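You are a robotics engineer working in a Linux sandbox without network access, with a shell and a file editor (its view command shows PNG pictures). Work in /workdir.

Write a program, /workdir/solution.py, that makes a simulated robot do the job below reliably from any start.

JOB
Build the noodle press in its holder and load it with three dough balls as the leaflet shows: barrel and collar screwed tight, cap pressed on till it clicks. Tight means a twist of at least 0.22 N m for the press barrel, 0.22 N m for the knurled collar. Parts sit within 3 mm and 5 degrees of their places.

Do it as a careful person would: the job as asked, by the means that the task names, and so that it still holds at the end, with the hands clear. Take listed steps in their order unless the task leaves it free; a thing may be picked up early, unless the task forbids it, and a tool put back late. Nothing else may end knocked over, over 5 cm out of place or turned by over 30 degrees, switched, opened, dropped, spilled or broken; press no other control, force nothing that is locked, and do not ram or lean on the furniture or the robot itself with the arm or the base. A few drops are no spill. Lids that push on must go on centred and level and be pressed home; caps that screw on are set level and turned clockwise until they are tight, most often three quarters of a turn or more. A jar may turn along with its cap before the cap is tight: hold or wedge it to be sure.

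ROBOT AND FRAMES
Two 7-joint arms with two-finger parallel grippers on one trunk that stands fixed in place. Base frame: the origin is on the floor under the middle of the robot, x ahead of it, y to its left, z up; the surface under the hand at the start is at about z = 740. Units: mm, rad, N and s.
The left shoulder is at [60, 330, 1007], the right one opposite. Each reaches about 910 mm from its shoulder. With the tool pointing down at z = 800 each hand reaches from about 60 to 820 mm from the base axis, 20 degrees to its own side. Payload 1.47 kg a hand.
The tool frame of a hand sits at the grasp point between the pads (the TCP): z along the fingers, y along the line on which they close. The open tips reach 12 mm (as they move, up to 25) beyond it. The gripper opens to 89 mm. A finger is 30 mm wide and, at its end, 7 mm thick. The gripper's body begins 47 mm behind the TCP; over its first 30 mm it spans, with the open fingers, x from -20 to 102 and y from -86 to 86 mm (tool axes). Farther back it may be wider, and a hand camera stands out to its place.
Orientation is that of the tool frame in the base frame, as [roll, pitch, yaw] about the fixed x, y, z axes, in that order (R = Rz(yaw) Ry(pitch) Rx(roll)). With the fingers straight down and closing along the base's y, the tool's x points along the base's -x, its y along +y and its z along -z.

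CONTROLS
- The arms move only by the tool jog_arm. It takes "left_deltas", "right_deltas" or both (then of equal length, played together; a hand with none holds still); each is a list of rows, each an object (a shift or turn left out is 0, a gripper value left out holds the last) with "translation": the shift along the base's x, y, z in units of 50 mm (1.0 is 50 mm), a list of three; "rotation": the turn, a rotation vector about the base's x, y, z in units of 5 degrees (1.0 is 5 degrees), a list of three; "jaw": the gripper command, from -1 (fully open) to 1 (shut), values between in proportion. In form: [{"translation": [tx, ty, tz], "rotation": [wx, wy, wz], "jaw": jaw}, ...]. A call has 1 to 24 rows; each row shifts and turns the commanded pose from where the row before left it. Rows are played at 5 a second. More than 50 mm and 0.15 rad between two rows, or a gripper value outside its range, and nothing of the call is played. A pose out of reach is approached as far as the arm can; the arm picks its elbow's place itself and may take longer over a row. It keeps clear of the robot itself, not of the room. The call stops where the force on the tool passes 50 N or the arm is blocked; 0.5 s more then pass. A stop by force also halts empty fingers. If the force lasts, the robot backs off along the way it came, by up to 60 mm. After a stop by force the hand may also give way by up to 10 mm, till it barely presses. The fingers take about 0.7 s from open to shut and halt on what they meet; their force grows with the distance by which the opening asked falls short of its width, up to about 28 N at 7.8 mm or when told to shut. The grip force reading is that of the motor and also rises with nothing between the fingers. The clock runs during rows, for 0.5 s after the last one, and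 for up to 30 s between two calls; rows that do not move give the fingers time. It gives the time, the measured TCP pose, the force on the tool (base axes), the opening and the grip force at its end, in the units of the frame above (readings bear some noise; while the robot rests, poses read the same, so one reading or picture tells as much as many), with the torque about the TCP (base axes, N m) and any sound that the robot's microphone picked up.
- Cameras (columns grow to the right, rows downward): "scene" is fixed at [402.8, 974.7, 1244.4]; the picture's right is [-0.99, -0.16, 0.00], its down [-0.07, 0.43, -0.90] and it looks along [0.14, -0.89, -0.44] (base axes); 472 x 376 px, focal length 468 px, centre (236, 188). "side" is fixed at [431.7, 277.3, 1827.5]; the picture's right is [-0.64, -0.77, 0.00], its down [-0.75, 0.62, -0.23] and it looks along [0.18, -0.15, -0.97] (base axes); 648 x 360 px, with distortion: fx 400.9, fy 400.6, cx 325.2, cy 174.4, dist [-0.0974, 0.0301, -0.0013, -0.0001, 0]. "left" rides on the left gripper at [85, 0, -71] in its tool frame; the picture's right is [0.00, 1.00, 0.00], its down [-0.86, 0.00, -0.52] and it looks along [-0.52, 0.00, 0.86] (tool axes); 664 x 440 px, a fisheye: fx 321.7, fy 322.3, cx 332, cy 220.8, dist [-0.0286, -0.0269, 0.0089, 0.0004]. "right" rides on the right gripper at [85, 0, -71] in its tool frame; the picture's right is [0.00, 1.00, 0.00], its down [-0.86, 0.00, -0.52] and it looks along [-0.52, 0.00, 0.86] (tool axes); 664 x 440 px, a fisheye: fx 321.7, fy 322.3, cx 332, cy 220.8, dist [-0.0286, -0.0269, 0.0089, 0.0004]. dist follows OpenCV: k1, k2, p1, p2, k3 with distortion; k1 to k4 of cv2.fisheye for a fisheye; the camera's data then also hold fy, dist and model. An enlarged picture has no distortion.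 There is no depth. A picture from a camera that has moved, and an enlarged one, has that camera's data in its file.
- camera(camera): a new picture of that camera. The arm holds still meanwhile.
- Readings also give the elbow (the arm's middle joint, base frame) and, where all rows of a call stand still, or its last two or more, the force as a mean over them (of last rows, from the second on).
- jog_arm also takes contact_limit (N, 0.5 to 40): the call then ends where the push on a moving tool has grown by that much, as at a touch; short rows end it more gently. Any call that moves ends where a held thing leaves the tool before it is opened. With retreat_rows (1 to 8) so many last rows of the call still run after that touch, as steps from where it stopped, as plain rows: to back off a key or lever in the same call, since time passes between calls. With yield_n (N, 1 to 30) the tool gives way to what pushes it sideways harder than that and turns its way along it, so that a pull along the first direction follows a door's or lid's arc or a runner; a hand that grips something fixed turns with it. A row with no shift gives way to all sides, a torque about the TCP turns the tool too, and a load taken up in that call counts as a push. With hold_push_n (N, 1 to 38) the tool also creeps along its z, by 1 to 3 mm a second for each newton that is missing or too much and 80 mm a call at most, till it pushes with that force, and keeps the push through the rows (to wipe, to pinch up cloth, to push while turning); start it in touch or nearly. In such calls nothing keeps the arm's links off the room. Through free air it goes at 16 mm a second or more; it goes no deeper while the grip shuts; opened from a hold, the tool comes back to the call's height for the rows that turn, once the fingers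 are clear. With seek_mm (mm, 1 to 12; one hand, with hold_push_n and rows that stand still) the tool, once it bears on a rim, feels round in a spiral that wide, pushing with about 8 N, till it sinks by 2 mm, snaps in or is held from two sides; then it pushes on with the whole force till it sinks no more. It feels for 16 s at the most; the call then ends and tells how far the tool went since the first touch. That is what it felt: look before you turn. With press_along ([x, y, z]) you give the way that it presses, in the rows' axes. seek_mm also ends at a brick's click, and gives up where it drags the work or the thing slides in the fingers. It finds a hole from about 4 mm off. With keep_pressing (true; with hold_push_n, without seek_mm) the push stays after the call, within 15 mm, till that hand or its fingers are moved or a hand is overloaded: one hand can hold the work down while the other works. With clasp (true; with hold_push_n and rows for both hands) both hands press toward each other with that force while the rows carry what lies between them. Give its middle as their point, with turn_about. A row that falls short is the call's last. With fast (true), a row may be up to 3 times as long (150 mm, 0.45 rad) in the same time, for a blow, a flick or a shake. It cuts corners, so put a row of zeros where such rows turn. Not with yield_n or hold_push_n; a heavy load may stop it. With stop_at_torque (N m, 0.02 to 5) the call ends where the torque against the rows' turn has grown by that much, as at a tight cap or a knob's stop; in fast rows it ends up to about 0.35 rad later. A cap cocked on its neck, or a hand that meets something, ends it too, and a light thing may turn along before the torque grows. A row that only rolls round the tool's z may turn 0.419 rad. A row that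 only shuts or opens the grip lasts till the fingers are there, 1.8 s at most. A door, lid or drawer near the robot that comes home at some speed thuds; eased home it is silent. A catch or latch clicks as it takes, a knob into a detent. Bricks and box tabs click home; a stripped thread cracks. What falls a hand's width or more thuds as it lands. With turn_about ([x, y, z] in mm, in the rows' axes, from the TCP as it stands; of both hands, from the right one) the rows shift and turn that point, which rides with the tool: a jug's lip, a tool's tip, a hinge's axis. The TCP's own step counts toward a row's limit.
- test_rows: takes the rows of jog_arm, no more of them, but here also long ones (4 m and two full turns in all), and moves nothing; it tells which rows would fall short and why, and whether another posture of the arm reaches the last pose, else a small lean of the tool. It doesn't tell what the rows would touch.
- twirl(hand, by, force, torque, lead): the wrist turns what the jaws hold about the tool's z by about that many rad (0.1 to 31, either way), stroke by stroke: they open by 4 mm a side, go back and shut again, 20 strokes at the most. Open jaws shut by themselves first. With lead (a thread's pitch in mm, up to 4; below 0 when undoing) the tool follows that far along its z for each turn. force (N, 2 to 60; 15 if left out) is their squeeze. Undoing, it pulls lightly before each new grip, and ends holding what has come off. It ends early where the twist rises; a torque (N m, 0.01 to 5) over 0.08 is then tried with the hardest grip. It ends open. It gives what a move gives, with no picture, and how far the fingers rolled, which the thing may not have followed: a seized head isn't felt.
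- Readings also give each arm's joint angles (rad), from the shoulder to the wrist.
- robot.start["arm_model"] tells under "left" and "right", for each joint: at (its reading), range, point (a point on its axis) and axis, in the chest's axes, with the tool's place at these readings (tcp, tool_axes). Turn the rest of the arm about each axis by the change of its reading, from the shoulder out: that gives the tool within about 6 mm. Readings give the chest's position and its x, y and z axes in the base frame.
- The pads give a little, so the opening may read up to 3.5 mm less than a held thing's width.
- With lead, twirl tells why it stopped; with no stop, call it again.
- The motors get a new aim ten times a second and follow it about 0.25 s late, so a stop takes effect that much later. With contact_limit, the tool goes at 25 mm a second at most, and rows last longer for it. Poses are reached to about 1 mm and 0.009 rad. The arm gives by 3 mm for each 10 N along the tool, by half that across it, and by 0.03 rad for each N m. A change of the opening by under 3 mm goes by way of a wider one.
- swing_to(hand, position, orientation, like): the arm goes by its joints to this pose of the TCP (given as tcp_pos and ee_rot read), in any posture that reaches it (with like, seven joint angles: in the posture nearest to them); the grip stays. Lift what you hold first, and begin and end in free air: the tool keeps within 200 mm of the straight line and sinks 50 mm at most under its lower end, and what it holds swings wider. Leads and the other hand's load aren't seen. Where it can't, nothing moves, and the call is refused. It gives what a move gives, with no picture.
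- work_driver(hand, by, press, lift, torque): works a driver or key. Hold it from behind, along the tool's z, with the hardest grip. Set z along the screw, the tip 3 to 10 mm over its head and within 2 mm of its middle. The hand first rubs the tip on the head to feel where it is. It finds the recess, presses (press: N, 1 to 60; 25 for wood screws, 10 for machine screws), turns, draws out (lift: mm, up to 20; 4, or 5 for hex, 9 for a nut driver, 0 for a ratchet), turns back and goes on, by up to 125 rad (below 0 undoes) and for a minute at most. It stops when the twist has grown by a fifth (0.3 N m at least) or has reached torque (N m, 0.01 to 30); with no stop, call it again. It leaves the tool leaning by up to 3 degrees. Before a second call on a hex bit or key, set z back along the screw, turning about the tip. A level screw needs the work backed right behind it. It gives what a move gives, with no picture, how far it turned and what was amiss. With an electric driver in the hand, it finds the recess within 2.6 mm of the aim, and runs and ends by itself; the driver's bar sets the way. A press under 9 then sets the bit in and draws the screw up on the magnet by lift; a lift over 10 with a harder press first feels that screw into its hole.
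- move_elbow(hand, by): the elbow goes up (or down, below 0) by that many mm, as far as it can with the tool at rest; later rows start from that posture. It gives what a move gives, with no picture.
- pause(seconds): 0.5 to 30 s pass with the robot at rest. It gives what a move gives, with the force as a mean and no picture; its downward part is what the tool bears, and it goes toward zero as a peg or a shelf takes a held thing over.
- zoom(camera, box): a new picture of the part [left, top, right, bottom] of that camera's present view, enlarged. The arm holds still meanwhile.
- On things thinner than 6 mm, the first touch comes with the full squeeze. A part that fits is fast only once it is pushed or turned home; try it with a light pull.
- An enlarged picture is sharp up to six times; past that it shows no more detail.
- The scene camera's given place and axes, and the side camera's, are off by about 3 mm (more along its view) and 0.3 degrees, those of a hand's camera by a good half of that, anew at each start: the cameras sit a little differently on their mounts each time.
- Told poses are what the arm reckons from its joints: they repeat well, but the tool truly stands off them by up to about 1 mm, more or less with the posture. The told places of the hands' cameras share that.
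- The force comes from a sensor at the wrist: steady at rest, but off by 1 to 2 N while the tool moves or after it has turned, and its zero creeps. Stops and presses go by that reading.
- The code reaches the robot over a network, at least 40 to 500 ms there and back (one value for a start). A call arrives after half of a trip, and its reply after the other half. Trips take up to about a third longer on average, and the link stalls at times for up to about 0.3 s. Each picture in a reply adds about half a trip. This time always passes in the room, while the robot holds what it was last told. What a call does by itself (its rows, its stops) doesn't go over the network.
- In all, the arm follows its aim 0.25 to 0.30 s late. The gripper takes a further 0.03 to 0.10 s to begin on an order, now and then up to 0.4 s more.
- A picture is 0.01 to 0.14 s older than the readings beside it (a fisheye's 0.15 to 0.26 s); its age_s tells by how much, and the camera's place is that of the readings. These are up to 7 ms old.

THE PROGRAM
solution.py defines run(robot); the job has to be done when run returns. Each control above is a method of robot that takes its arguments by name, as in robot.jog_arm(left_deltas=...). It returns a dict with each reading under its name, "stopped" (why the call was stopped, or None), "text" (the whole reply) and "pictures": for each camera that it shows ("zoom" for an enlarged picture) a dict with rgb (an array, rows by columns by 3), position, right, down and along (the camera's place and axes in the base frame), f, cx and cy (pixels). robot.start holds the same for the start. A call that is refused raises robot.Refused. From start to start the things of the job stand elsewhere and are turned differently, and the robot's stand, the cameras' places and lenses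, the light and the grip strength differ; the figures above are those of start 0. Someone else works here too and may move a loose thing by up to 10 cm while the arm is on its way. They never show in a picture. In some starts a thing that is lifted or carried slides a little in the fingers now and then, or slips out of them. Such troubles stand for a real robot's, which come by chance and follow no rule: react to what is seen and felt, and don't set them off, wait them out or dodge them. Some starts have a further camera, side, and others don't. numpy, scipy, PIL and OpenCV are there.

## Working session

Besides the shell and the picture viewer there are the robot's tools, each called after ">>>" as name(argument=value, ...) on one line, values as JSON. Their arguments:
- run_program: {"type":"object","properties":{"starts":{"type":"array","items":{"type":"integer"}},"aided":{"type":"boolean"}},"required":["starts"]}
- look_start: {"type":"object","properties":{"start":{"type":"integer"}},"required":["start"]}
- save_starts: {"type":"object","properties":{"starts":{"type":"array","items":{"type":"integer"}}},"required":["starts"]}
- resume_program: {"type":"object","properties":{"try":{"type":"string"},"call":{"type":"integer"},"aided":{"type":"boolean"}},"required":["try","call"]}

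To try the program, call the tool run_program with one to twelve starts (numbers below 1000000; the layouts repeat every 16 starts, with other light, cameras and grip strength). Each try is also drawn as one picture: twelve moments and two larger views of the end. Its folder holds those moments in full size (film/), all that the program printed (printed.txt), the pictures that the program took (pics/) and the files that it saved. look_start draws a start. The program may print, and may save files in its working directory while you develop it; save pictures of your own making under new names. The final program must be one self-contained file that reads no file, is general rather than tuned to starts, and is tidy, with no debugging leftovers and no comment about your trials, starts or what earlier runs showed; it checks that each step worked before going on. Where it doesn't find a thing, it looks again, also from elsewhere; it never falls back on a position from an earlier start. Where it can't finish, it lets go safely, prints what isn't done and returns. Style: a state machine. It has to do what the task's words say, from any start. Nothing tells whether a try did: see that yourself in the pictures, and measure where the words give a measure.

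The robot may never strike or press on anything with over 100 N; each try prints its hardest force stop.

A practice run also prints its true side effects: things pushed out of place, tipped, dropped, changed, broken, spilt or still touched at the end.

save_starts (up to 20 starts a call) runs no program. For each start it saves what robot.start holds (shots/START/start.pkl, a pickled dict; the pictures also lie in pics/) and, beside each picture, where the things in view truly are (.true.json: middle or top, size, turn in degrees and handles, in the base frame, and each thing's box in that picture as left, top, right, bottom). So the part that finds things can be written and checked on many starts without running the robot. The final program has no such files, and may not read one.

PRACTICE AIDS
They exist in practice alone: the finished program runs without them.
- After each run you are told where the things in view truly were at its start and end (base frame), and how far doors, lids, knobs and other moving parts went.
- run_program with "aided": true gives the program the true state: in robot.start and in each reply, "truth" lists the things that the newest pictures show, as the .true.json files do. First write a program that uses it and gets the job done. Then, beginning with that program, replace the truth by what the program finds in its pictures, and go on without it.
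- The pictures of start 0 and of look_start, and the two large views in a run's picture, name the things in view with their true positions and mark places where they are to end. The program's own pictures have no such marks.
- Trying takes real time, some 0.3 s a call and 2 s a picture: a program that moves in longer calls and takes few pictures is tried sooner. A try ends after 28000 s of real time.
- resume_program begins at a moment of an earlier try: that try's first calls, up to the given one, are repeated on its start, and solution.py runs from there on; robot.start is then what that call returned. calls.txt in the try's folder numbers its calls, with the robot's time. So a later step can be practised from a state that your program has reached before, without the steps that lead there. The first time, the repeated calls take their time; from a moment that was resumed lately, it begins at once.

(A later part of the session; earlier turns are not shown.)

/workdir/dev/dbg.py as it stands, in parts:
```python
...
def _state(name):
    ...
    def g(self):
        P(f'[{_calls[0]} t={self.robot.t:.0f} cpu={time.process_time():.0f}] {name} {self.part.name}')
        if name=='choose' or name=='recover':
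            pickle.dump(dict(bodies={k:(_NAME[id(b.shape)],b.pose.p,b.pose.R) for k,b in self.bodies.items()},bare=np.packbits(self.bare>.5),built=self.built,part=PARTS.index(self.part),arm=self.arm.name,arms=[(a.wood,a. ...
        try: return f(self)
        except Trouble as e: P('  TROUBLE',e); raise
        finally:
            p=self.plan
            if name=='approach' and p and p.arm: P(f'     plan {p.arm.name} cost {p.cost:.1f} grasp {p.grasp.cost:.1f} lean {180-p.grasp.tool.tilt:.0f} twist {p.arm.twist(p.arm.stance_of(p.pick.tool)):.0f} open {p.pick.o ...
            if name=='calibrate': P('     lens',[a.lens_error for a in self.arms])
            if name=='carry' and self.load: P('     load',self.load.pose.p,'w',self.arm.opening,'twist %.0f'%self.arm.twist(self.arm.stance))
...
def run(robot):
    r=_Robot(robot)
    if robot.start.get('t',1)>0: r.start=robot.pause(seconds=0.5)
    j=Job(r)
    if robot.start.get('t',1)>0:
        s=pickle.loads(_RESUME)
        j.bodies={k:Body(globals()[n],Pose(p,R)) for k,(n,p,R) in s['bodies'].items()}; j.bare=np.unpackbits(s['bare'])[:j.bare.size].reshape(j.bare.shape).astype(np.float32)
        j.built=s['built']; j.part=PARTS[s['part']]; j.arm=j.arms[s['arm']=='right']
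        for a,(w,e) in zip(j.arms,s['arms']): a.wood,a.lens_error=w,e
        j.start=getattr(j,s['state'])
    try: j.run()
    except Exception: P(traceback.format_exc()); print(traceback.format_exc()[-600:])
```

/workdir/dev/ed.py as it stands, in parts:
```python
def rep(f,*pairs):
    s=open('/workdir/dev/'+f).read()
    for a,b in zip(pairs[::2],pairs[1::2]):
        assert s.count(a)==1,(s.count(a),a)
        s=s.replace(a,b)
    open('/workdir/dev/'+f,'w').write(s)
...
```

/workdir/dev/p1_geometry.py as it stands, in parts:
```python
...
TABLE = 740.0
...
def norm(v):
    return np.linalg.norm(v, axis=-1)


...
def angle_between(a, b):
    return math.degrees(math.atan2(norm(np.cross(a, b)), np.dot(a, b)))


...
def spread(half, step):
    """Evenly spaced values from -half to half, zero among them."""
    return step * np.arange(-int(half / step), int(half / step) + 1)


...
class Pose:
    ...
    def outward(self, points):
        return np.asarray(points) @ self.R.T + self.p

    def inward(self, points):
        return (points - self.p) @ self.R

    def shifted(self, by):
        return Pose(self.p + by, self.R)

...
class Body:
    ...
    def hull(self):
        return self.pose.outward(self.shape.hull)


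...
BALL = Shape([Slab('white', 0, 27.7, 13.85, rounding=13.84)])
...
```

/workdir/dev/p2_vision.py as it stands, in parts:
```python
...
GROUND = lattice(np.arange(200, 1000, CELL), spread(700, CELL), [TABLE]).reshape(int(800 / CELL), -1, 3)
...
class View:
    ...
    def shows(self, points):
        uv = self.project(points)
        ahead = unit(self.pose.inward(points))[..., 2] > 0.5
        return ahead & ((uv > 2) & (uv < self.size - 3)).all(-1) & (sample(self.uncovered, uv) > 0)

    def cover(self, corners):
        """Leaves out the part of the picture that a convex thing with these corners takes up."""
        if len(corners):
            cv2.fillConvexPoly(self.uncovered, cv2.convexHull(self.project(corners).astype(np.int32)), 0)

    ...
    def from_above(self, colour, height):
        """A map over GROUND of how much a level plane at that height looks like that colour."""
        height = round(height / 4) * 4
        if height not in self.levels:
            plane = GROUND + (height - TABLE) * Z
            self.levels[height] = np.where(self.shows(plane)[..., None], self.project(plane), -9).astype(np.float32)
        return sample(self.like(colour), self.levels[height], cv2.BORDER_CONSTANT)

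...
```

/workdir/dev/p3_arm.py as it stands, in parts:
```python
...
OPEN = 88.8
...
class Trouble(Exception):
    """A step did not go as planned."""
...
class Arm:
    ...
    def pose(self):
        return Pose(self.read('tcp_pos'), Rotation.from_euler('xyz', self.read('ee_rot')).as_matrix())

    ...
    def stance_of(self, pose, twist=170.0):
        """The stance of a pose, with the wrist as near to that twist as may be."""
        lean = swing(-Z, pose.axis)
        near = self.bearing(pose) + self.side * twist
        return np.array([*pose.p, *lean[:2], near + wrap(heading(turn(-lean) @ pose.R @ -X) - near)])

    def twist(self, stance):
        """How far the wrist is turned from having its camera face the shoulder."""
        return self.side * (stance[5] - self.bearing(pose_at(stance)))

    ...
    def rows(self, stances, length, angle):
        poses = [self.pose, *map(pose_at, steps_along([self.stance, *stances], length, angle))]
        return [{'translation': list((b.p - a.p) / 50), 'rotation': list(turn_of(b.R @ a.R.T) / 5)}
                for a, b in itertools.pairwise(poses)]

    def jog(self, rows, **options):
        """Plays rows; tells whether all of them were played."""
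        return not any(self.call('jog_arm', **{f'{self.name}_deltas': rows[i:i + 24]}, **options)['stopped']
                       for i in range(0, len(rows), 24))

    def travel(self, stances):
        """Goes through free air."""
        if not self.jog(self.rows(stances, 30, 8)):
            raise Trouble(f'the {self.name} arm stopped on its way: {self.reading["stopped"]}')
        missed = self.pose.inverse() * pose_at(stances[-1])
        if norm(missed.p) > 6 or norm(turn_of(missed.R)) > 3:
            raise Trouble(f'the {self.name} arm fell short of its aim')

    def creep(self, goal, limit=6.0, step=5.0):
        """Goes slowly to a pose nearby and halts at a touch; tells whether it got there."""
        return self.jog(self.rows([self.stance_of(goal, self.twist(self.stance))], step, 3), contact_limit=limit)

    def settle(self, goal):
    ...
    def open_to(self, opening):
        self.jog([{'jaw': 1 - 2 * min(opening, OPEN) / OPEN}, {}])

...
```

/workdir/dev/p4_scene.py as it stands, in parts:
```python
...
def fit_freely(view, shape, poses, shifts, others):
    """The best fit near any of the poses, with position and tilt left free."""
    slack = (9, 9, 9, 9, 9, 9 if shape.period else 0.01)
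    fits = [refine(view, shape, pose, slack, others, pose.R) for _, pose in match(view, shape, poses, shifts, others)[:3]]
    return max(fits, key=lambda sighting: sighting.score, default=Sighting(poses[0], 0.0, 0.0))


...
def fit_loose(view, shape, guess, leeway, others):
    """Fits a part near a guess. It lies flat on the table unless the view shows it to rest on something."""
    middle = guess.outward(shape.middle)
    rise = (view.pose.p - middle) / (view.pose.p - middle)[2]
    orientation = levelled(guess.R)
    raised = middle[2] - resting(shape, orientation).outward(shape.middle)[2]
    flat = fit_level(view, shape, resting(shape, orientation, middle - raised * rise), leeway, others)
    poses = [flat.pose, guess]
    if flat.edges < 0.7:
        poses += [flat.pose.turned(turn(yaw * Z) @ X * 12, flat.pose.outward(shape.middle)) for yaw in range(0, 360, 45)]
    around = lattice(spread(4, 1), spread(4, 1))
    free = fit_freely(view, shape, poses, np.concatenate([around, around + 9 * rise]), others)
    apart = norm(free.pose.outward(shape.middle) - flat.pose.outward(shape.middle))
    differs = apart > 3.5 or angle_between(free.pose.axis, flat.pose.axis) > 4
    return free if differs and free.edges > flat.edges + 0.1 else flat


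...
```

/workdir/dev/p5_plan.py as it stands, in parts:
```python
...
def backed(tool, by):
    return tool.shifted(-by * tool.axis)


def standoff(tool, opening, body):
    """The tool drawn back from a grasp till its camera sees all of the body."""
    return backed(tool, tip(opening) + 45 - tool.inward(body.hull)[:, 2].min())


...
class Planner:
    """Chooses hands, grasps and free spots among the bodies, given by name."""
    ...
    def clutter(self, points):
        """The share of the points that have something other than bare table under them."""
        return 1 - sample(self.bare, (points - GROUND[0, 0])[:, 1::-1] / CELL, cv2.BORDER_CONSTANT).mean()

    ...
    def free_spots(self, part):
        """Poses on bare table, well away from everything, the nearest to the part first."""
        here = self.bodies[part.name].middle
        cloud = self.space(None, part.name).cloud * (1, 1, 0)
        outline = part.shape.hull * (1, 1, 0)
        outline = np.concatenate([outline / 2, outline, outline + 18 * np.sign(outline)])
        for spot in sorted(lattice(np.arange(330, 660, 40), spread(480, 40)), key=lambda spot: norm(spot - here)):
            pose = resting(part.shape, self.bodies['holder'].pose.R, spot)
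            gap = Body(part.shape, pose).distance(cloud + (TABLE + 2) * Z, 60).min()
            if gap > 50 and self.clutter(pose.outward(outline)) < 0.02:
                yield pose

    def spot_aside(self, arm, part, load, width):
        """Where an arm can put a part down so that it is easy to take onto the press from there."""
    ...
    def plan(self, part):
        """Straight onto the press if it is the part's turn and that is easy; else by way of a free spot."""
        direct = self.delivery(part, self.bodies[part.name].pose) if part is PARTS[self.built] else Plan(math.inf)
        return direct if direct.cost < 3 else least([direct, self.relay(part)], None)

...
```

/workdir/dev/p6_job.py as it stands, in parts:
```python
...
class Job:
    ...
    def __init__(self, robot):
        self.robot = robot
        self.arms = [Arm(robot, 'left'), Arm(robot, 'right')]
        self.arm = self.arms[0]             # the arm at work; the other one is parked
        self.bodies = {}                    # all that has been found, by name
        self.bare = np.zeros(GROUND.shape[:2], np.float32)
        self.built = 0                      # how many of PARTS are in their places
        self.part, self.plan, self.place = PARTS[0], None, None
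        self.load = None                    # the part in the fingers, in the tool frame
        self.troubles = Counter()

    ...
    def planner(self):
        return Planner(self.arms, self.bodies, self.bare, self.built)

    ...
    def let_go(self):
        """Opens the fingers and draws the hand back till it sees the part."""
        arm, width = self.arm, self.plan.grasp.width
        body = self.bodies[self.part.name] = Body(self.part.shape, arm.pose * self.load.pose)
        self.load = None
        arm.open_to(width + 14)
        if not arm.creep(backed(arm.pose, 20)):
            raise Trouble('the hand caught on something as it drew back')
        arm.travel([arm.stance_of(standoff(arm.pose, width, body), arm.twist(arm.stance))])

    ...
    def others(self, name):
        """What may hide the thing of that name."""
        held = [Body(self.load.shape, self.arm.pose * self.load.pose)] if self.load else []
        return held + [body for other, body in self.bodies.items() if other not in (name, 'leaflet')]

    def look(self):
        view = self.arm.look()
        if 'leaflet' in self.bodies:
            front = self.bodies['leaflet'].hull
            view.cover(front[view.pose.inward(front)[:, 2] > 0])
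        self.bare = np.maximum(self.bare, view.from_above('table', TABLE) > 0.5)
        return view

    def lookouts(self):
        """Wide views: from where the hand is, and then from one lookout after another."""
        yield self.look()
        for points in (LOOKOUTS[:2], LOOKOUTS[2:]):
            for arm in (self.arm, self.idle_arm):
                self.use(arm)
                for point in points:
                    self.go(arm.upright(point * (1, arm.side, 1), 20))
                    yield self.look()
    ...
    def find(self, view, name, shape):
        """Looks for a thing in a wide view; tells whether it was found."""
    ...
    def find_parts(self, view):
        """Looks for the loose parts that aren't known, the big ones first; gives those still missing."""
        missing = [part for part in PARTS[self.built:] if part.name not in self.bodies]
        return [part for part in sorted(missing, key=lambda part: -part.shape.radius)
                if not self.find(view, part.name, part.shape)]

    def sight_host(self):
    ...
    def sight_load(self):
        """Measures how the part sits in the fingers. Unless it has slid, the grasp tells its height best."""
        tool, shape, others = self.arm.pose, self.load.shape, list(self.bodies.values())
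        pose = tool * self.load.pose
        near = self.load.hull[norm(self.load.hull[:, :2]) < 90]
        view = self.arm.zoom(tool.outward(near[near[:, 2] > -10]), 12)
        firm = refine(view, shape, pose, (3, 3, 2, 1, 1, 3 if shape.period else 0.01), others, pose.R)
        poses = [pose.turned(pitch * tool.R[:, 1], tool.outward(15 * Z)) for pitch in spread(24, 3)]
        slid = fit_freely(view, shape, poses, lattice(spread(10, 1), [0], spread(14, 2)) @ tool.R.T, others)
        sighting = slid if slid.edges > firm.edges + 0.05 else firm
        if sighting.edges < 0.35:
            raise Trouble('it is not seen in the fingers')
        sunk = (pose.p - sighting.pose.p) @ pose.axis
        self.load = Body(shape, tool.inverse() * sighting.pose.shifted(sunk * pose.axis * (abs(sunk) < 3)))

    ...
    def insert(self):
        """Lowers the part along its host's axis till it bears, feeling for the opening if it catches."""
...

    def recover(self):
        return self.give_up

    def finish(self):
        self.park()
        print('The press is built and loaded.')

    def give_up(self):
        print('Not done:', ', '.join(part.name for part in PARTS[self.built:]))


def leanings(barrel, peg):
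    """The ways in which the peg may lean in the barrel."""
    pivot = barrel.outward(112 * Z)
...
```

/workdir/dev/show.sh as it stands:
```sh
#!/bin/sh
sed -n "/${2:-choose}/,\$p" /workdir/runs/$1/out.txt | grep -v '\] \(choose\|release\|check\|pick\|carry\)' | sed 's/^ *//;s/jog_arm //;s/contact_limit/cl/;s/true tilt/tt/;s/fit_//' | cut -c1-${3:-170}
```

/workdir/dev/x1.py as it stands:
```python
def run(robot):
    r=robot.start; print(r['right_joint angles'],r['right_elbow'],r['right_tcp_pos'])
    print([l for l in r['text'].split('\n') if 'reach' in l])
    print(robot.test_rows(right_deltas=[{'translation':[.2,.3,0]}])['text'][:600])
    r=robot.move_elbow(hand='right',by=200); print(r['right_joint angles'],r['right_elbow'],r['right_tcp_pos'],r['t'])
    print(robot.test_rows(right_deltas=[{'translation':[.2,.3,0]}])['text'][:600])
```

```bash
cd /workdir && ls runs/017_start1/*.pkl | grep '/s' ; ls runs/016_start1/ | grep '^s'; cat dev/ed.py; sed -n 1,80p dev/lib.py; cat > dev/t13.py <<'E'
import pickle,sys,numpy as np,cv2
s=pickle.load(open(sys.argv[1],'rb'))
b=np.unpackbits(s['bare'])[:320*561].reshape(320,561)
cv2.imwrite('/tmp/bare.png',cv2.resize(b[::-1,::-1]*255,None,fx=2,fy=2,interpolation=0))
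E
python3 dev/t13.py $(ls runs/017_start1/s*.pkl | head -1)
```

```text
runs/017_start1/s116.pkl
runs/017_start1/s123.pkl
runs/017_start1/s150.pkl
runs/017_start1/s174.pkl
runs/017_start1/s195.pkl
runs/017_start1/s2.pkl
runs/017_start1/s219.pkl
runs/017_start1/s22.pkl
runs/017_start1/s52.pkl
runs/017_start1/s71.pkl
runs/017_start1/s91.pkl
s118.pkl
s141.pkl
s68.pkl
s94.pkl
solution.py
def rep(f,*pairs):
    s=open('/workdir/dev/'+f).read()
    for a,b in zip(pairs[::2],pairs[1::2]):
        assert s.count(a)==1,(s.count(a),a)
        s=s.replace(a,b)
    open('/workdir/dev/'+f,'w').write(s)
def between(f,a,b,new):
    s=open('/workdir/dev/'+f).read(); i=s.index(a); j=s.index(b,i+1) if b else len(s)
    open('/workdir/dev/'+f,'w').write(s[:i]+new+s[j:])
import glob,pickle,json,os,time
for f in sorted(glob.glob('/workdir/dev/p[0-9]_*.py')): exec(compile(open(f).read(),f,'exec'))
np.set_printoptions(precision=2,suppress=True,linewidth=200)
def overlay(view,bodies,others=(),crop=None,size=None,text=None):
    im=np.ascontiguousarray(view.rgb).copy(); k=1; o=np.zeros(2)
    uvs=[view.project(b.pose.outward(visible_edges(view,b,others)[0])) for b in bodies]
    if crop and sum(map(len,uvs)):
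        a=np.concatenate(uvs); c=(a.min(0)+a.max(0))/2; h=(a.max(0)-a.min(0)).max()/2*crop+4
        k=size/(2*h); o=c-h
        im=cv2.warpAffine(im,np.array([[k,0,-k*o[0]],[0,k,-k*o[1]]]),(size,size),flags=cv2.INTER_CUBIC)
    elif size:
        k=size/im.shape[1]; im=cv2.warpAffine(im,np.array([[k,0,0],[0,k,0.]]),(size,size),flags=cv2.INTER_AREA)
    for uv in uvs:
        for u in uv: cv2.circle(im,tuple(np.round((u-o)*k*16).astype(int).tolist()),16,(0,255,255),-1,cv2.LINE_AA,4)
    if text:
        for i,t in enumerate(text.split('\n')):
            cv2.putText(im,t,(3,13+14*i),0,0.42,(0,0,0),3); cv2.putText(im,t,(3,13+14*i),0,0.42,(255,255,0),1)
    return im
def sheet(ims,cols,name='/workdir/pics/m1.png'):
    ims=list(ims)
    while len(ims)%cols: ims.append(ims[0]*0)
    cv2.imwrite(name,np.vstack([np.hstack(ims[i:i+cols]) for i in range(0,len(ims),cols)])[...,::-1])
SH={'six-sided die ring':RING,'seven-hole die':DIE,'rubber seal':SEAL,'dark handle yoke':YOKE,'stiff dough ball':BALL,'plunger peg':PEG,'pale plunger bar':BAR,'press barrel':BARREL,'knurled collar':COLLAR,'plunger cap':CAP}
def tbody(t): return Body(SH[t['name']],Pose((*t['centre'][:2],t['foot_top_z'][0] if not t['tilt'] else t['centre'][2]-SH[t['name']].height/2),turn(t['yaw']*Z)))
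def fake(name,reading,wood=None):
    a=Arm.__new__(Arm); a.name=name; a.reading=reading; a.wood=wood; a.lens_error=np.zeros(3); a.side=1 if name=='left' else -1; a.shoulder=np.array([60,330*a.side,1007.]); return a
def load14(d):
    log,T=pickle.load(open(d+'/log.pkl','rb')); wood={}; W=[];Zs=[]
    for k,h,i,r,p,t in log:
        if k=='wide' and i==1: wood[h]=fake(h,r).view_of(p).table_colour()
    for k,h,i,r,p,t in log: (W if k=='wide' else Zs).append((fake(h,r,wood[h]).view_of(p),t))
    return W,Zs,[t for t in T if t['name'] in SH]
D14=sorted(glob.glob('/workdir/runs/014_*'),key=lambda s:int(s.split('start')[1]))
```

View /tmp/bare.png

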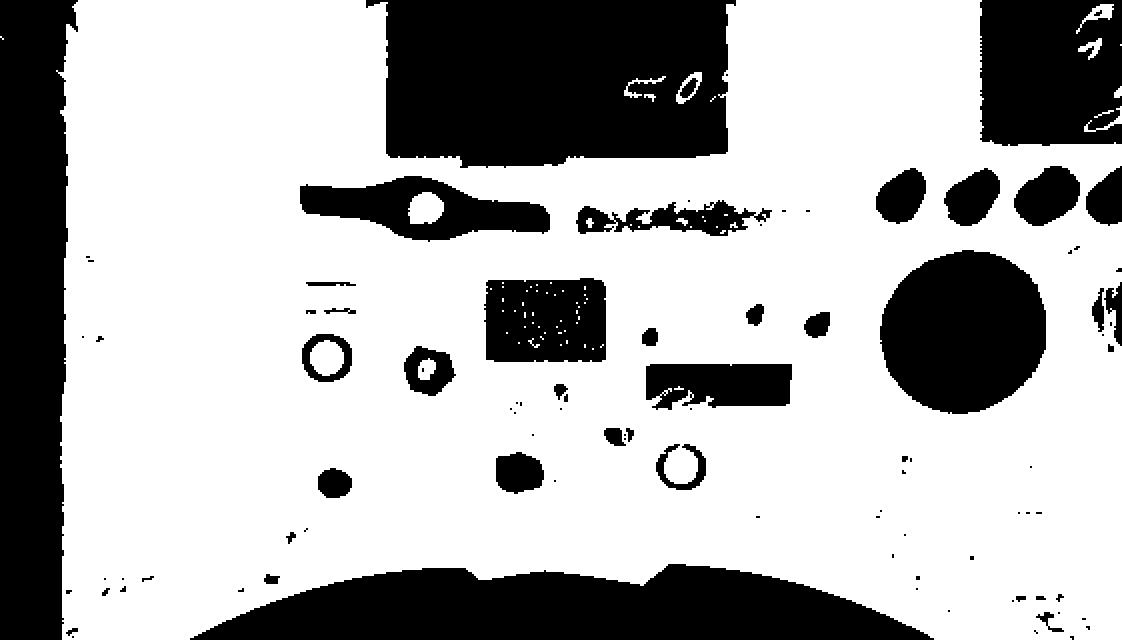

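View /workdir/runs/017_start1/film.png

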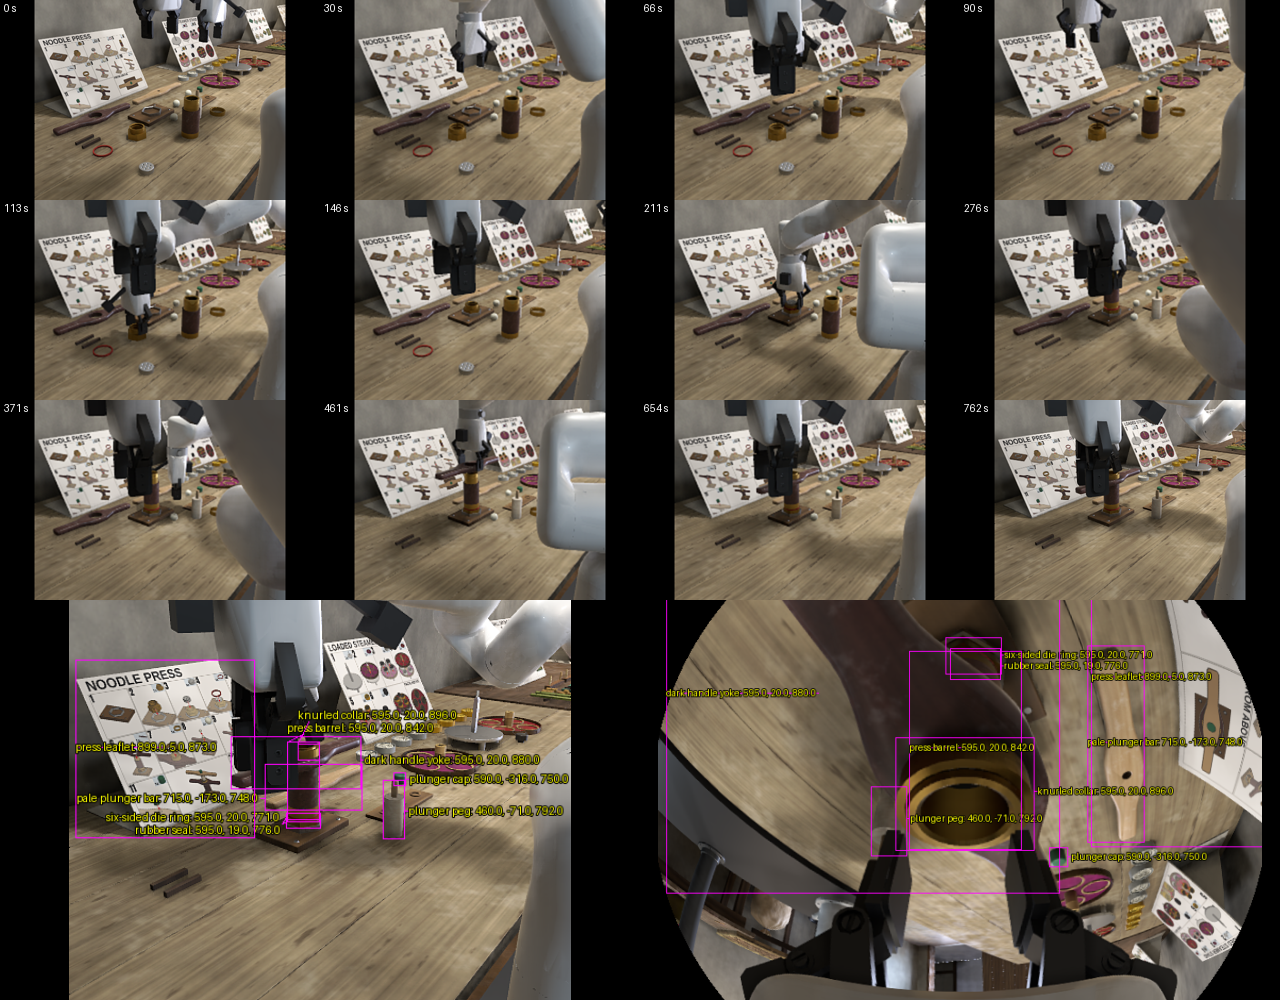

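```bash
cd /workdir/dev && rm -f x1.py && cat > /tmp/e.py <<'E'
import sys; sys.path.insert(0,'/workdir/dev')
from ed import *
rep('p4_scene.py',
'''    slack = (9, 9, 9, 9, 9, 9 if shape.period else 0.01)
    fits''','''    slack = (9, 9, 9, 9, 9, 9 if shape.period else 0.01)
    if shape is BALL:
        poses, slack = poses[:1], (9, 9, 9, 0.01, 0.01, 0.01)
    fits''',
'''    apart = norm(free.pose.outward(shape.middle) - flat.pose.outward(shape.middle))
    differs = apart > 3.5 or angle_between(free.pose.axis, flat.pose.axis) > 4
    return free if differs and free.edges > flat.edges + 0.1 else flat
''','''    heights, flat_heights = (sighting.pose.outward(shape.hull)[:, 2] - TABLE for sighting in (free, flat))
    propped = heights.max() > flat_heights.max() + 5 and -4 < heights.min() < 30
    return free if propped and free.edges > flat.edges + 0.1 else flat
''')
rep('p3_arm.py',
'''        return self.jog(self.rows([self.stance_of(goal, self.twist(self.stance))], step, 3), contact_limit=limit)
''','''        free = self.jog(self.rows([self.stance_near(goal)], step, 3), contact_limit=limit)
        if 'out of reach' in self.reading['text'] and norm(self.pose.p - goal.p) > 3:
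            raise Trouble(f'the {self.name} arm fell short of its aim')
        return free
''',
'''    def twist(self, stance):''','''    def stance_near(self, pose):
        return self.stance_of(pose, self.twist(self.stance))

    def twist(self, stance):''')
rep('p6_job.py',
'''        arm.travel([arm.stance_of(standoff(arm.pose, width, body), arm.twist(arm.stance))])''','''        arm.travel([arm.stance_near(standoff(arm.pose, width, body))])''',
'''for pitch in spread(24, 3)]''','''for pitch in sorted(spread(24, 3), key=abs)]''',
'''        self.bare = np.zeros(GROUND.shape[:2], np.float32)
''','''        self.ground = np.zeros((2, *GROUND.shape[:2]), np.float32)      # how often it was seen bare, and seen at all
''',
'''        return Planner(self.arms, self.bodies, self.bare, self.built)''','''        bare = np.float32(self.ground[0] > 0.7 * self.ground[1])
        return Planner(self.arms, self.bodies, bare, self.built)''',
'''        self.bare = np.maximum(self.bare, view.from_above('table', TABLE) > 0.5)
        return view
''','''        return view

    def map_table(self, view):
        """Notes where a view shows bare table and where not, leaving out what known things hide."""
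        for body in self.others(None):
            view.cover(body.hull[view.pose.inward(body.hull)[:, 2] > 0])
        seen = view.shows(GROUND)
        self.ground *= np.where(seen, 0.8, 1)
        self.ground += [seen & (view.from_above('table', TABLE) > 0.3), seen]
''',
'''        return [part for part in sorted(missing, key=lambda part: -part.shape.radius)
                if not self.find(view, part.name, part.shape)]
''','''        for part in sorted(missing, key=lambda part: -part.shape.radius):
            self.find(view, part.name, part.shape)
        self.map_table(view)
        return [part for part in missing if part.name not in self.bodies]
''',
'''    def recover(self):
        return self.give_up
''','''    def recover(self):
        """Gets the hand free, putting down what it still holds, so that the step can be tried anew."""
        arm = self.arm
        if self.load and arm.opening > self.plan.grasp.width - 5:
            arm.creep(arm.pose.shifted(50 * Z), 15)
            self.plan.aside = self.planner.spot_aside(arm, self.part, self.load, self.plan.grasp.width)
            return self.set_aside
        self.load = None
        self.bodies.pop(self.part.name, None)
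        arm.creep(backed(arm.pose, 50))
        arm.open_to(OPEN)
        return self.search
''')
rep('p5_plan.py','self.clutter(pose.outward(outline)) < 0.02','self.clutter(pose.outward(outline)) < 0.01')
rep('dbg.py',"bare=np.packbits(self.bare>.5)","bare=np.packbits(self.planner.bare>.5)",
"j.bare=np.unpackbits(s['bare'])[:j.bare.size].reshape(j.bare.shape).astype(np.float32)","j.ground[1]=2; j.ground[0]=2*np.unpackbits(s['bare'])[:j.ground[0].size].reshape(j.ground[0].shape)")
E
python3 /tmp/e.py && ./build.sh dbg.py
```

```text
(no output)
```

>>> run_program(starts=[0,2,3,9], aided=true)

```text
start 0: the program ran to its end; ended at 268 s after 139 calls; force stops 0; side effects: np seal is still touched; picture: runs/019_start0/film.png
truly, at the start (base frame, mm): six-sided die ring middle [510.0, 435.0, 757.0], turned 161.0 degrees; seven-hole die middle [494.0, 349.0, 747.0], turned -22.0 degrees; rubber seal middle [610.0, 256.0, 742.0], turned 73.0 degrees; dark handle yoke middle [779.0, 342.0, 749.0], turned -95.0 degrees; stiff dough ball middle [498.0, 205.0, 754.0], turned 47.0 degrees; stiff dough ball middle [658.0, -8.0, 754.0], turned -22.0 degrees; stiff dough ball middle [624.0, -241.0, 754.0], turned 53.0 degrees; plunger peg middle [581.0, 16.0, 792.0], turned 62.0 degrees; pale plunger bar middle [764.0, -105.0, 748.0], turned -93.0 degrees; press barrel middle [512.0, 76.0, 803.0], turned 90.0 degrees; knurled collar middle [675.0, -115.0, 747.0], turned -86.0 degrees; plunger cap middle [466.0, -20.0, 750.0], turned -102.0 degrees
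truly, at the end (base frame, mm): six-sided die ring middle [644.0, 120.0, 771.0], turned 90.0 degrees; seven-hole die middle [645.0, 120.0, 789.0], turned 37.0 degrees; rubber seal middle [642.0, 120.0, 832.0], turned 139.0 degrees; dark handle yoke middle [779.0, 342.0, 749.0], turned -95.0 degrees; stiff dough ball middle [498.0, 205.0, 754.0], turned 47.0 degrees; stiff dough ball middle [658.0, -8.0, 754.0], turned -22.0 degrees; stiff dough ball middle [624.0, -241.0, 754.0], turned 53.0 degrees; plunger peg middle [581.0, 16.0, 792.0], turned 62.0 degrees; pale plunger bar middle [764.0, -105.0, 748.0], turned -93.0 degrees; press barrel middle [512.0, 76.0, 803.0], turned 90.0 degrees; knurled collar middle [675.0, -115.0, 747.0], turned -86.0 degrees; plunger cap middle [466.0, -20.0, 750.0], turned -102.0 degrees; press leaflet middle [958.0, 100.0, 873.0], turned -91.0 degrees
seal: the left arm stopped on its way: stopped in row 9 (left hand): the held thing left the tool; the commanded pose is now the measured one
seal: it stuck 10 mm above its place
tate = state()
  File "solution.py", line 1537, in g
    try: return f(self)
                ~^^^^^^
  File "solution.py", line 1452, in recover
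    self.plan.aside = self.planner.spot_aside(arm, self.part, self.load, self.plan.grasp.width)
                      ~~~~~~~~~~~~~~~~~~~~~~~^^^^^^^^^^^^^^^^^^^^^^^^^^^^^^^^^^^^^^^^^^^^^^^^^^
  File "solution.py", line 1060, in spot_aside
    for pose in self.free_spots(part):
                ~~~~~~~~~~~~~~~^^^^^^
  File "solution.py", line 1047, in free_spots
    here = self.bodies[part.name].middle
           ~~~~~~~~~~~^^^^^^^^^^^
KeyError: 'seal'

start 2: the program ran to its end; ended at 867 s after 364 calls; force stops 0; side effects: none; picture: runs/019_start2/film.png
truly, at the start (base frame, mm): six-sided die ring middle [544.0, 260.0, 757.0], turned -103.0 degrees; seven-hole die middle [564.0, 183.0, 747.0], turned -63.0 degrees; rubber seal middle [588.0, 400.0, 742.0], turned 96.0 degrees; dark handle yoke middle [769.0, 278.0, 749.0], turned -90.0 degrees; stiff dough ball middle [631.0, -96.0, 754.0], turned -165.0 degrees; stiff dough ball middle [465.0, 112.0, 754.0], turned -91.0 degrees; stiff dough ball middle [474.0, 18.0, 754.0], turned 141.0 degrees; plunger peg middle [534.0, 49.0, 792.0], turned -24.0 degrees; pale plunger bar middle [766.0, -65.0, 748.0], turned -98.0 degrees; press barrel middle [498.0, 455.0, 803.0], turned 132.0 degrees; knurled collar middle [400.0, 52.0, 747.0], turned 11.0 degrees; plunger cap middle [393.0, -59.0, 750.0], turned -34.0 degrees
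truly, at the end (base frame, mm): six-sided die ring middle [645.0, 120.0, 771.0], turned -149.0 degrees; seven-hole die middle [645.0, 119.0, 789.0], turned -106.0 degrees; rubber seal middle [645.0, 119.0, 776.0], turned 95.0 degrees; dark handle yoke middle [645.0, 120.0, 880.0], turned 87.0 degrees; stiff dough ball middle [642.0, 116.0, 810.0], turned -85.0 degrees; stiff dough ball middle [649.0, 122.0, 836.0], turned -18.0 degrees; stiff dough ball middle [641.0, 117.0, 862.0], turned 118.0 degrees; plunger peg middle [647.0, 121.0, 928.0], turned 51.0 degrees; pale plunger bar middle [648.0, 122.0, 959.0], turned -90.0 degrees; press barrel middle [645.0, 120.0, 842.0], turned 168.0 degrees; knurled collar middle [645.0, 120.0, 896.0], turned 14.0 degrees; plunger cap middle [650.0, 123.0, 977.0], turned -4.0 degrees
The press is built and loaded.

start 3: the program ran to its end; ended at 925 s after 402 calls; force stops 0; side effects: none; picture: runs/019_start3/film.png
truly, at the start (base frame, mm): six-sided die ring middle [453.0, 12.0, 757.0], turned 1.0 degrees; seven-hole die middle [551.0, 85.0, 747.0], turned -159.0 degrees; rubber seal middle [625.0, 135.0, 752.0], turned 90.0 degrees; dark handle yoke middle [722.0, 86.0, 749.0], turned -96.0 degrees; stiff dough ball middle [635.0, -482.0, 754.0], turned 174.0 degrees; stiff dough ball middle [636.0, -236.0, 754.0], turned 51.0 degrees; stiff dough ball middle [522.0, -201.0, 754.0], turned 50.0 degrees; plunger peg middle [345.0, -316.0, 792.0], turned 71.0 degrees; pale plunger bar middle [718.0, -272.0, 748.0], turned -85.0 degrees; press barrel middle [528.0, 217.0, 803.0], turned -44.0 degrees; knurled collar middle [427.0, -188.0, 747.0], turned -32.0 degrees; plunger cap middle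 [640.0, -334.0, 750.0], turned -97.0 degrees
truly, at the end (base frame, mm): six-sided die ring middle [595.0, -130.0, 771.0], turned -31.0 degrees; seven-hole die middle [595.0, -130.0, 789.0], turned 112.0 degrees; rubber seal middle [595.0, -130.0, 776.0], turned 118.0 degrees; dark handle yoke middle [596.0, -130.0, 880.0], turned -94.0 degrees; stiff dough ball middle [599.0, -128.0, 862.0], turned -36.0 degrees; stiff dough ball middle [599.0, -127.0, 810.0], turned -177.0 degrees; stiff dough ball middle [591.0, -132.0, 836.0], turned 115.0 degrees; plunger peg middle [593.0, -131.0, 928.0], turned 103.0 degrees; pale plunger bar middle [591.0, -132.0, 959.0], turned -89.0 degrees; press barrel middle [595.0, -130.0, 842.0], turned -100.0 degrees; knurled collar middle [595.0, -130.0, 896.0], turned -149.0 degrees; plunger cap middle [590.0, -132.0, 978.0], turned 23.0 degrees
die ring: it is not properly between the fingers, which are 0 mm apart
The press is built and loaded.

start 9: the program ran to its end; ended at 841 s after 361 calls; force stops 0; side effects: none; picture: runs/019_start9/film.png
truly, at the start (base frame, mm): six-sided die ring middle [558.0, 246.0, 757.0], turned -140.0 degrees; seven-hole die middle [617.0, 506.0, 747.0], turned -76.0 degrees; rubber seal middle [699.0, 430.0, 748.0], turned 75.0 degrees; dark handle yoke middle [837.0, 358.0, 749.0], turned -85.0 degrees; stiff dough ball middle [664.0, -10.0, 754.0], turned 119.0 degrees; stiff dough ball middle [583.0, 74.0, 754.0], turned 136.0 degrees; stiff dough ball middle [520.0, -121.0, 754.0], turned -27.0 degrees; plunger peg middle [563.0, -57.0, 792.0], turned -132.0 degrees; pale plunger bar middle [821.0, -82.0, 748.0], turned 79.0 degrees; press barrel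 middle [688.0, 306.0, 803.0], turned 75.0 degrees; knurled collar middle [489.0, 35.0, 747.0], turned -162.0 degrees; plunger cap middle [453.0, -195.0, 750.0], turned -141.0 degrees
truly, at the end (base frame, mm): six-sided die ring middle [695.0, 120.0, 771.0], turned -150.0 degrees; seven-hole die middle [695.0, 120.0, 789.0], turned -165.0 degrees; rubber seal middle [695.0, 120.0, 776.0], turned 74.0 degrees; dark handle yoke middle [695.0, 120.0, 880.0], turned 87.0 degrees; stiff dough ball middle [697.0, 116.0, 810.0], turned -167.0 degrees; stiff dough ball middle [698.0, 116.0, 862.0], turned -10.0 degrees; stiff dough ball middle [692.0, 123.0, 836.0], turned -146.0 degrees; plunger peg middle [693.0, 121.0, 929.0], turned -161.0 degrees; pale plunger bar middle [821.0, -82.0, 748.0], turned 79.0 degrees; press barrel middle [695.0, 120.0, 842.0], turned 20.0 degrees; knurled collar middle [695.0, 120.0, 896.0], turned 169.0 degrees; plunger cap middle [453.0, -195.0, 750.0], turned -141.0 degrees; press leaflet middle [1014.0, 120.0, 873.0], turned -90.0 degrees
yoke: it is not properly between the fingers, which are 35 mm apart
peg: the left arm fell short of its aim
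peg: the left arm fell short of its aim
peg: the left arm fell short of its aim
peg: the left arm fell short of its aim
peg: the left arm fell short of its aim
peg: the left arm fell short of its aim
peg: the left arm fell short of its aim
Not done: peg, bar, cap
```

```bash
cd /workdir/dev && ./show.sh 019_start0 "approach seal" 220 | head -60; echo; ./show.sh 019_start3 "choose" 220 | head -22
```

```text
[100 t=171 cpu=29] approach seal
#32 loose SEAL [609.8 257.5 742.5] tilt 0.0 yaw -0.0 e 0.83 c 1.00 err [-0.2  1.5  0.5] tt 0 yaw 73.0
plan left cost 1.3 grasp 0.0 lean 0 twist 68 open 73 
112 {} [608.8, 235.9, 914.7] F [-0.3, -0.3, 0.1] w 0.0 stopped in row 9 (left hand): the held thing left the tool; the commanded pose is now the measured one
TROUBLE the left arm stopped on its way: stopped in row 9 (left hand): the held thing left the tool; the commanded pose is now the measured one
load [ 0.0  0.0 22.1] w 0.0 twist 85
[112 t=192 cpu=30] recover seal
[114 t=197 cpu=30] search seal
#33 loose SEAL [610.0 258.3 742.5] tilt 0.0 yaw -0.0 e 0.89 c 1.00 err [0.0 0.3 0.5] tt 0 yaw 73.0
[116 t=197 cpu=31] approach seal
#34 loose SEAL [609.9 258.5 742.5] tilt 0.0 yaw -0.0 e 0.83 c 1.00 err [-0.1  0.5  0.5] tt 0 yaw 73.0
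plan left cost 1.2 grasp 0.0 lean 0 twist 67 open 73 
#35 refine SEAL [603.6 161.7 811.9] tilt 0.2 yaw 74.8 e 0.33 c 0.47 err [-1.4  2.7 -8.1] tt 1 yaw 146.0
#36 freely SEAL [605.5 159.5 821.3] tilt 0.4 yaw 74.8 e 0.86 c 0.96 err [0.5 0.5 1.3] tt 1 yaw 146.0
#37 level RING [645.4 120.1 771.5] tilt 0.0 yaw 90.3 e 0.79 c 0.87 err [0.4 0.1 0.5] tt 0 yaw 90.0
load [-0.6  0.2 11.8] w 55.7 twist 152
[130 t=219 cpu=33] insert seal
133 {'cl': 4} [646.4, 119.9, 800.9] F [0.2, 0.2, -0.2] w 55.7 touch
134 {'hold_push_n': 6, 'seek_mm': 3} [644.8, 121.1, 796.1] F [0.6, -0.9, 0.8] w 55.7 the left tool went since the first touch: [-1.6, 1.4, -0.1] stopped in row 3 (left hand): it sank and bears again, or is held from two 
135 {'cl': 4} [645.1, 121.2, 796.1] F [0.4, -0.1, 0.6] w 55.7 touch
136 {'hold_push_n': 6, 'seek_mm': 3} [644.3, 119.5, 796.2] F [1.4, 0.9, 1.2] w 55.7 the left tool went since the first touch: [-1.7, -0.9, 0.0] stopped in row 3 (left hand): it sank and bears again, or is held from two s
137 {'cl': 4} [644.4, 119.5, 796.2] F [0.4, 0.6, 0.9] w 55.7 touch
138 {'hold_push_n': 6, 'seek_mm': 3} [644.4, 119.0, 796.1] F [1.9, -0.1, 5.3] w 55.7 the left tool went since the first touch: [-0.6, -0.3, -0.1]
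TROUBLE it stuck 10 mm above its place
[138 t=266 cpu=33] recover seal
Traceback (most recent call last):
File "solution.py", line 1557, in run
try: j.run()
~~~~~^^
File "solution.py", line 1138, in run
state = state()
File "solution.py", line 1537, in g
try: return f(self)
~^^^^^^
File "solution.py", line 1452, in recover
self.plan.aside = self.planner.spot_aside(arm, self.part, self.load, self.plan.grasp.width)
~~~~~~~~~~~~~~~~~~~~~~~^^^^^^^^^^^^^^^^^^^^^^^^^^^^^^^^^^^^^^^^^^^^^^^^^^
File "solution.py", line 1060, in spot_aside
for pose in self.free_spots(part):
~~~~~~~~~~~~~~~^^^^^^
File "solution.py", line 1047, in free_spots
here = self.bodies[part.name].middle
~~~~~~~~~~~^^^^^^^^^^^
KeyError: 'seal'


[53 t=91 cpu=25] approach die ring
#22 loose RING [452.2  10.2 757.5] tilt 0.0 yaw 60.3 e 0.74 c 0.73 err [-0.8 -1.8  0.5] tt 0 yaw 1.0
plan right cost 0.0 grasp 0.0 lean 0 twist 146 open 64 
TROUBLE it is not properly between the fingers, which are 0 mm apart
[64 t=112 cpu=27] recover die ring
[66 t=116 cpu=27] search die ring
#23 loose RING [423.9 -63.4 757.5] tilt 0.0 yaw 55.9 e 0.83 c 0.80 err [-1.1 -1.4  0.5] tt 0 yaw -4.0
[68 t=116 cpu=28] approach die ring
#24 loose RING [424.6 -63.5 757.5] tilt 0.0 yaw 55.6 e 0.82 c 0.87 err [-0.4 -1.5  0.5] tt 0 yaw -4.0
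plan right cost 0.0 grasp 0.0 lean 0 twist 131 open 64 
#25 refine RING [ 567.5 -176.4  804.4] tilt 0.3 yaw 30.7 e 0.85 c 0.71 err [-0.5 -1.4  1.4] tt 0 yaw -29.0
#26 freely RING [ 567.5 -176.3  804.5] tilt 0.4 yaw 30.7 e 0.85 c 0.71 err [-0.5 -1.3  1.5] tt 0 yaw -29.0
#27 level HOLDER [ 594.8 -130.5  752.6] tilt 0.0 yaw 89.8 e 0.77 c 0.85 
load [ 0.8  0.1 44.4] w 47.9 twist 136
[78 t=138 cpu=30] insert die ring
84 {'cl': 4} [594.2, -131.2, 797.7] F [0.0, -0.1, -2.7] w 47.9 touch
#28 freely RING [ 595.1 -129.3  773.0] tilt 0.3 yaw 89.8 e 0.84 c 0.87 err [ 0.1 -0.3  2.0] tt 0 yaw -30.0
[88 t=154 cpu=31] approach die
#29 loose DIE [551.0  83.7 747.0] tilt 0.0 yaw 0.0 e 0.90 c 0.75 err [ 0.0 -1.3  0.0] tt 0 yaw -159.0
plan right cost 0.4 grasp 0.0 lean 0 twist 85 open 55 
#30 refine DIE [ 555.7 -169.7  815.0] tilt 0.3 yaw -90.1 e 0.92 c 0.67 err [-0.3 -0.7  1.0] tt 0 yaw 110.0
#31 freely DIE [ 555.7 -169.6  815.1] tilt 0.4 yaw -90.1 e 0.92 c 0.67 err [-0.3 -0.6  1.1] tt 0 yaw 110.0
```

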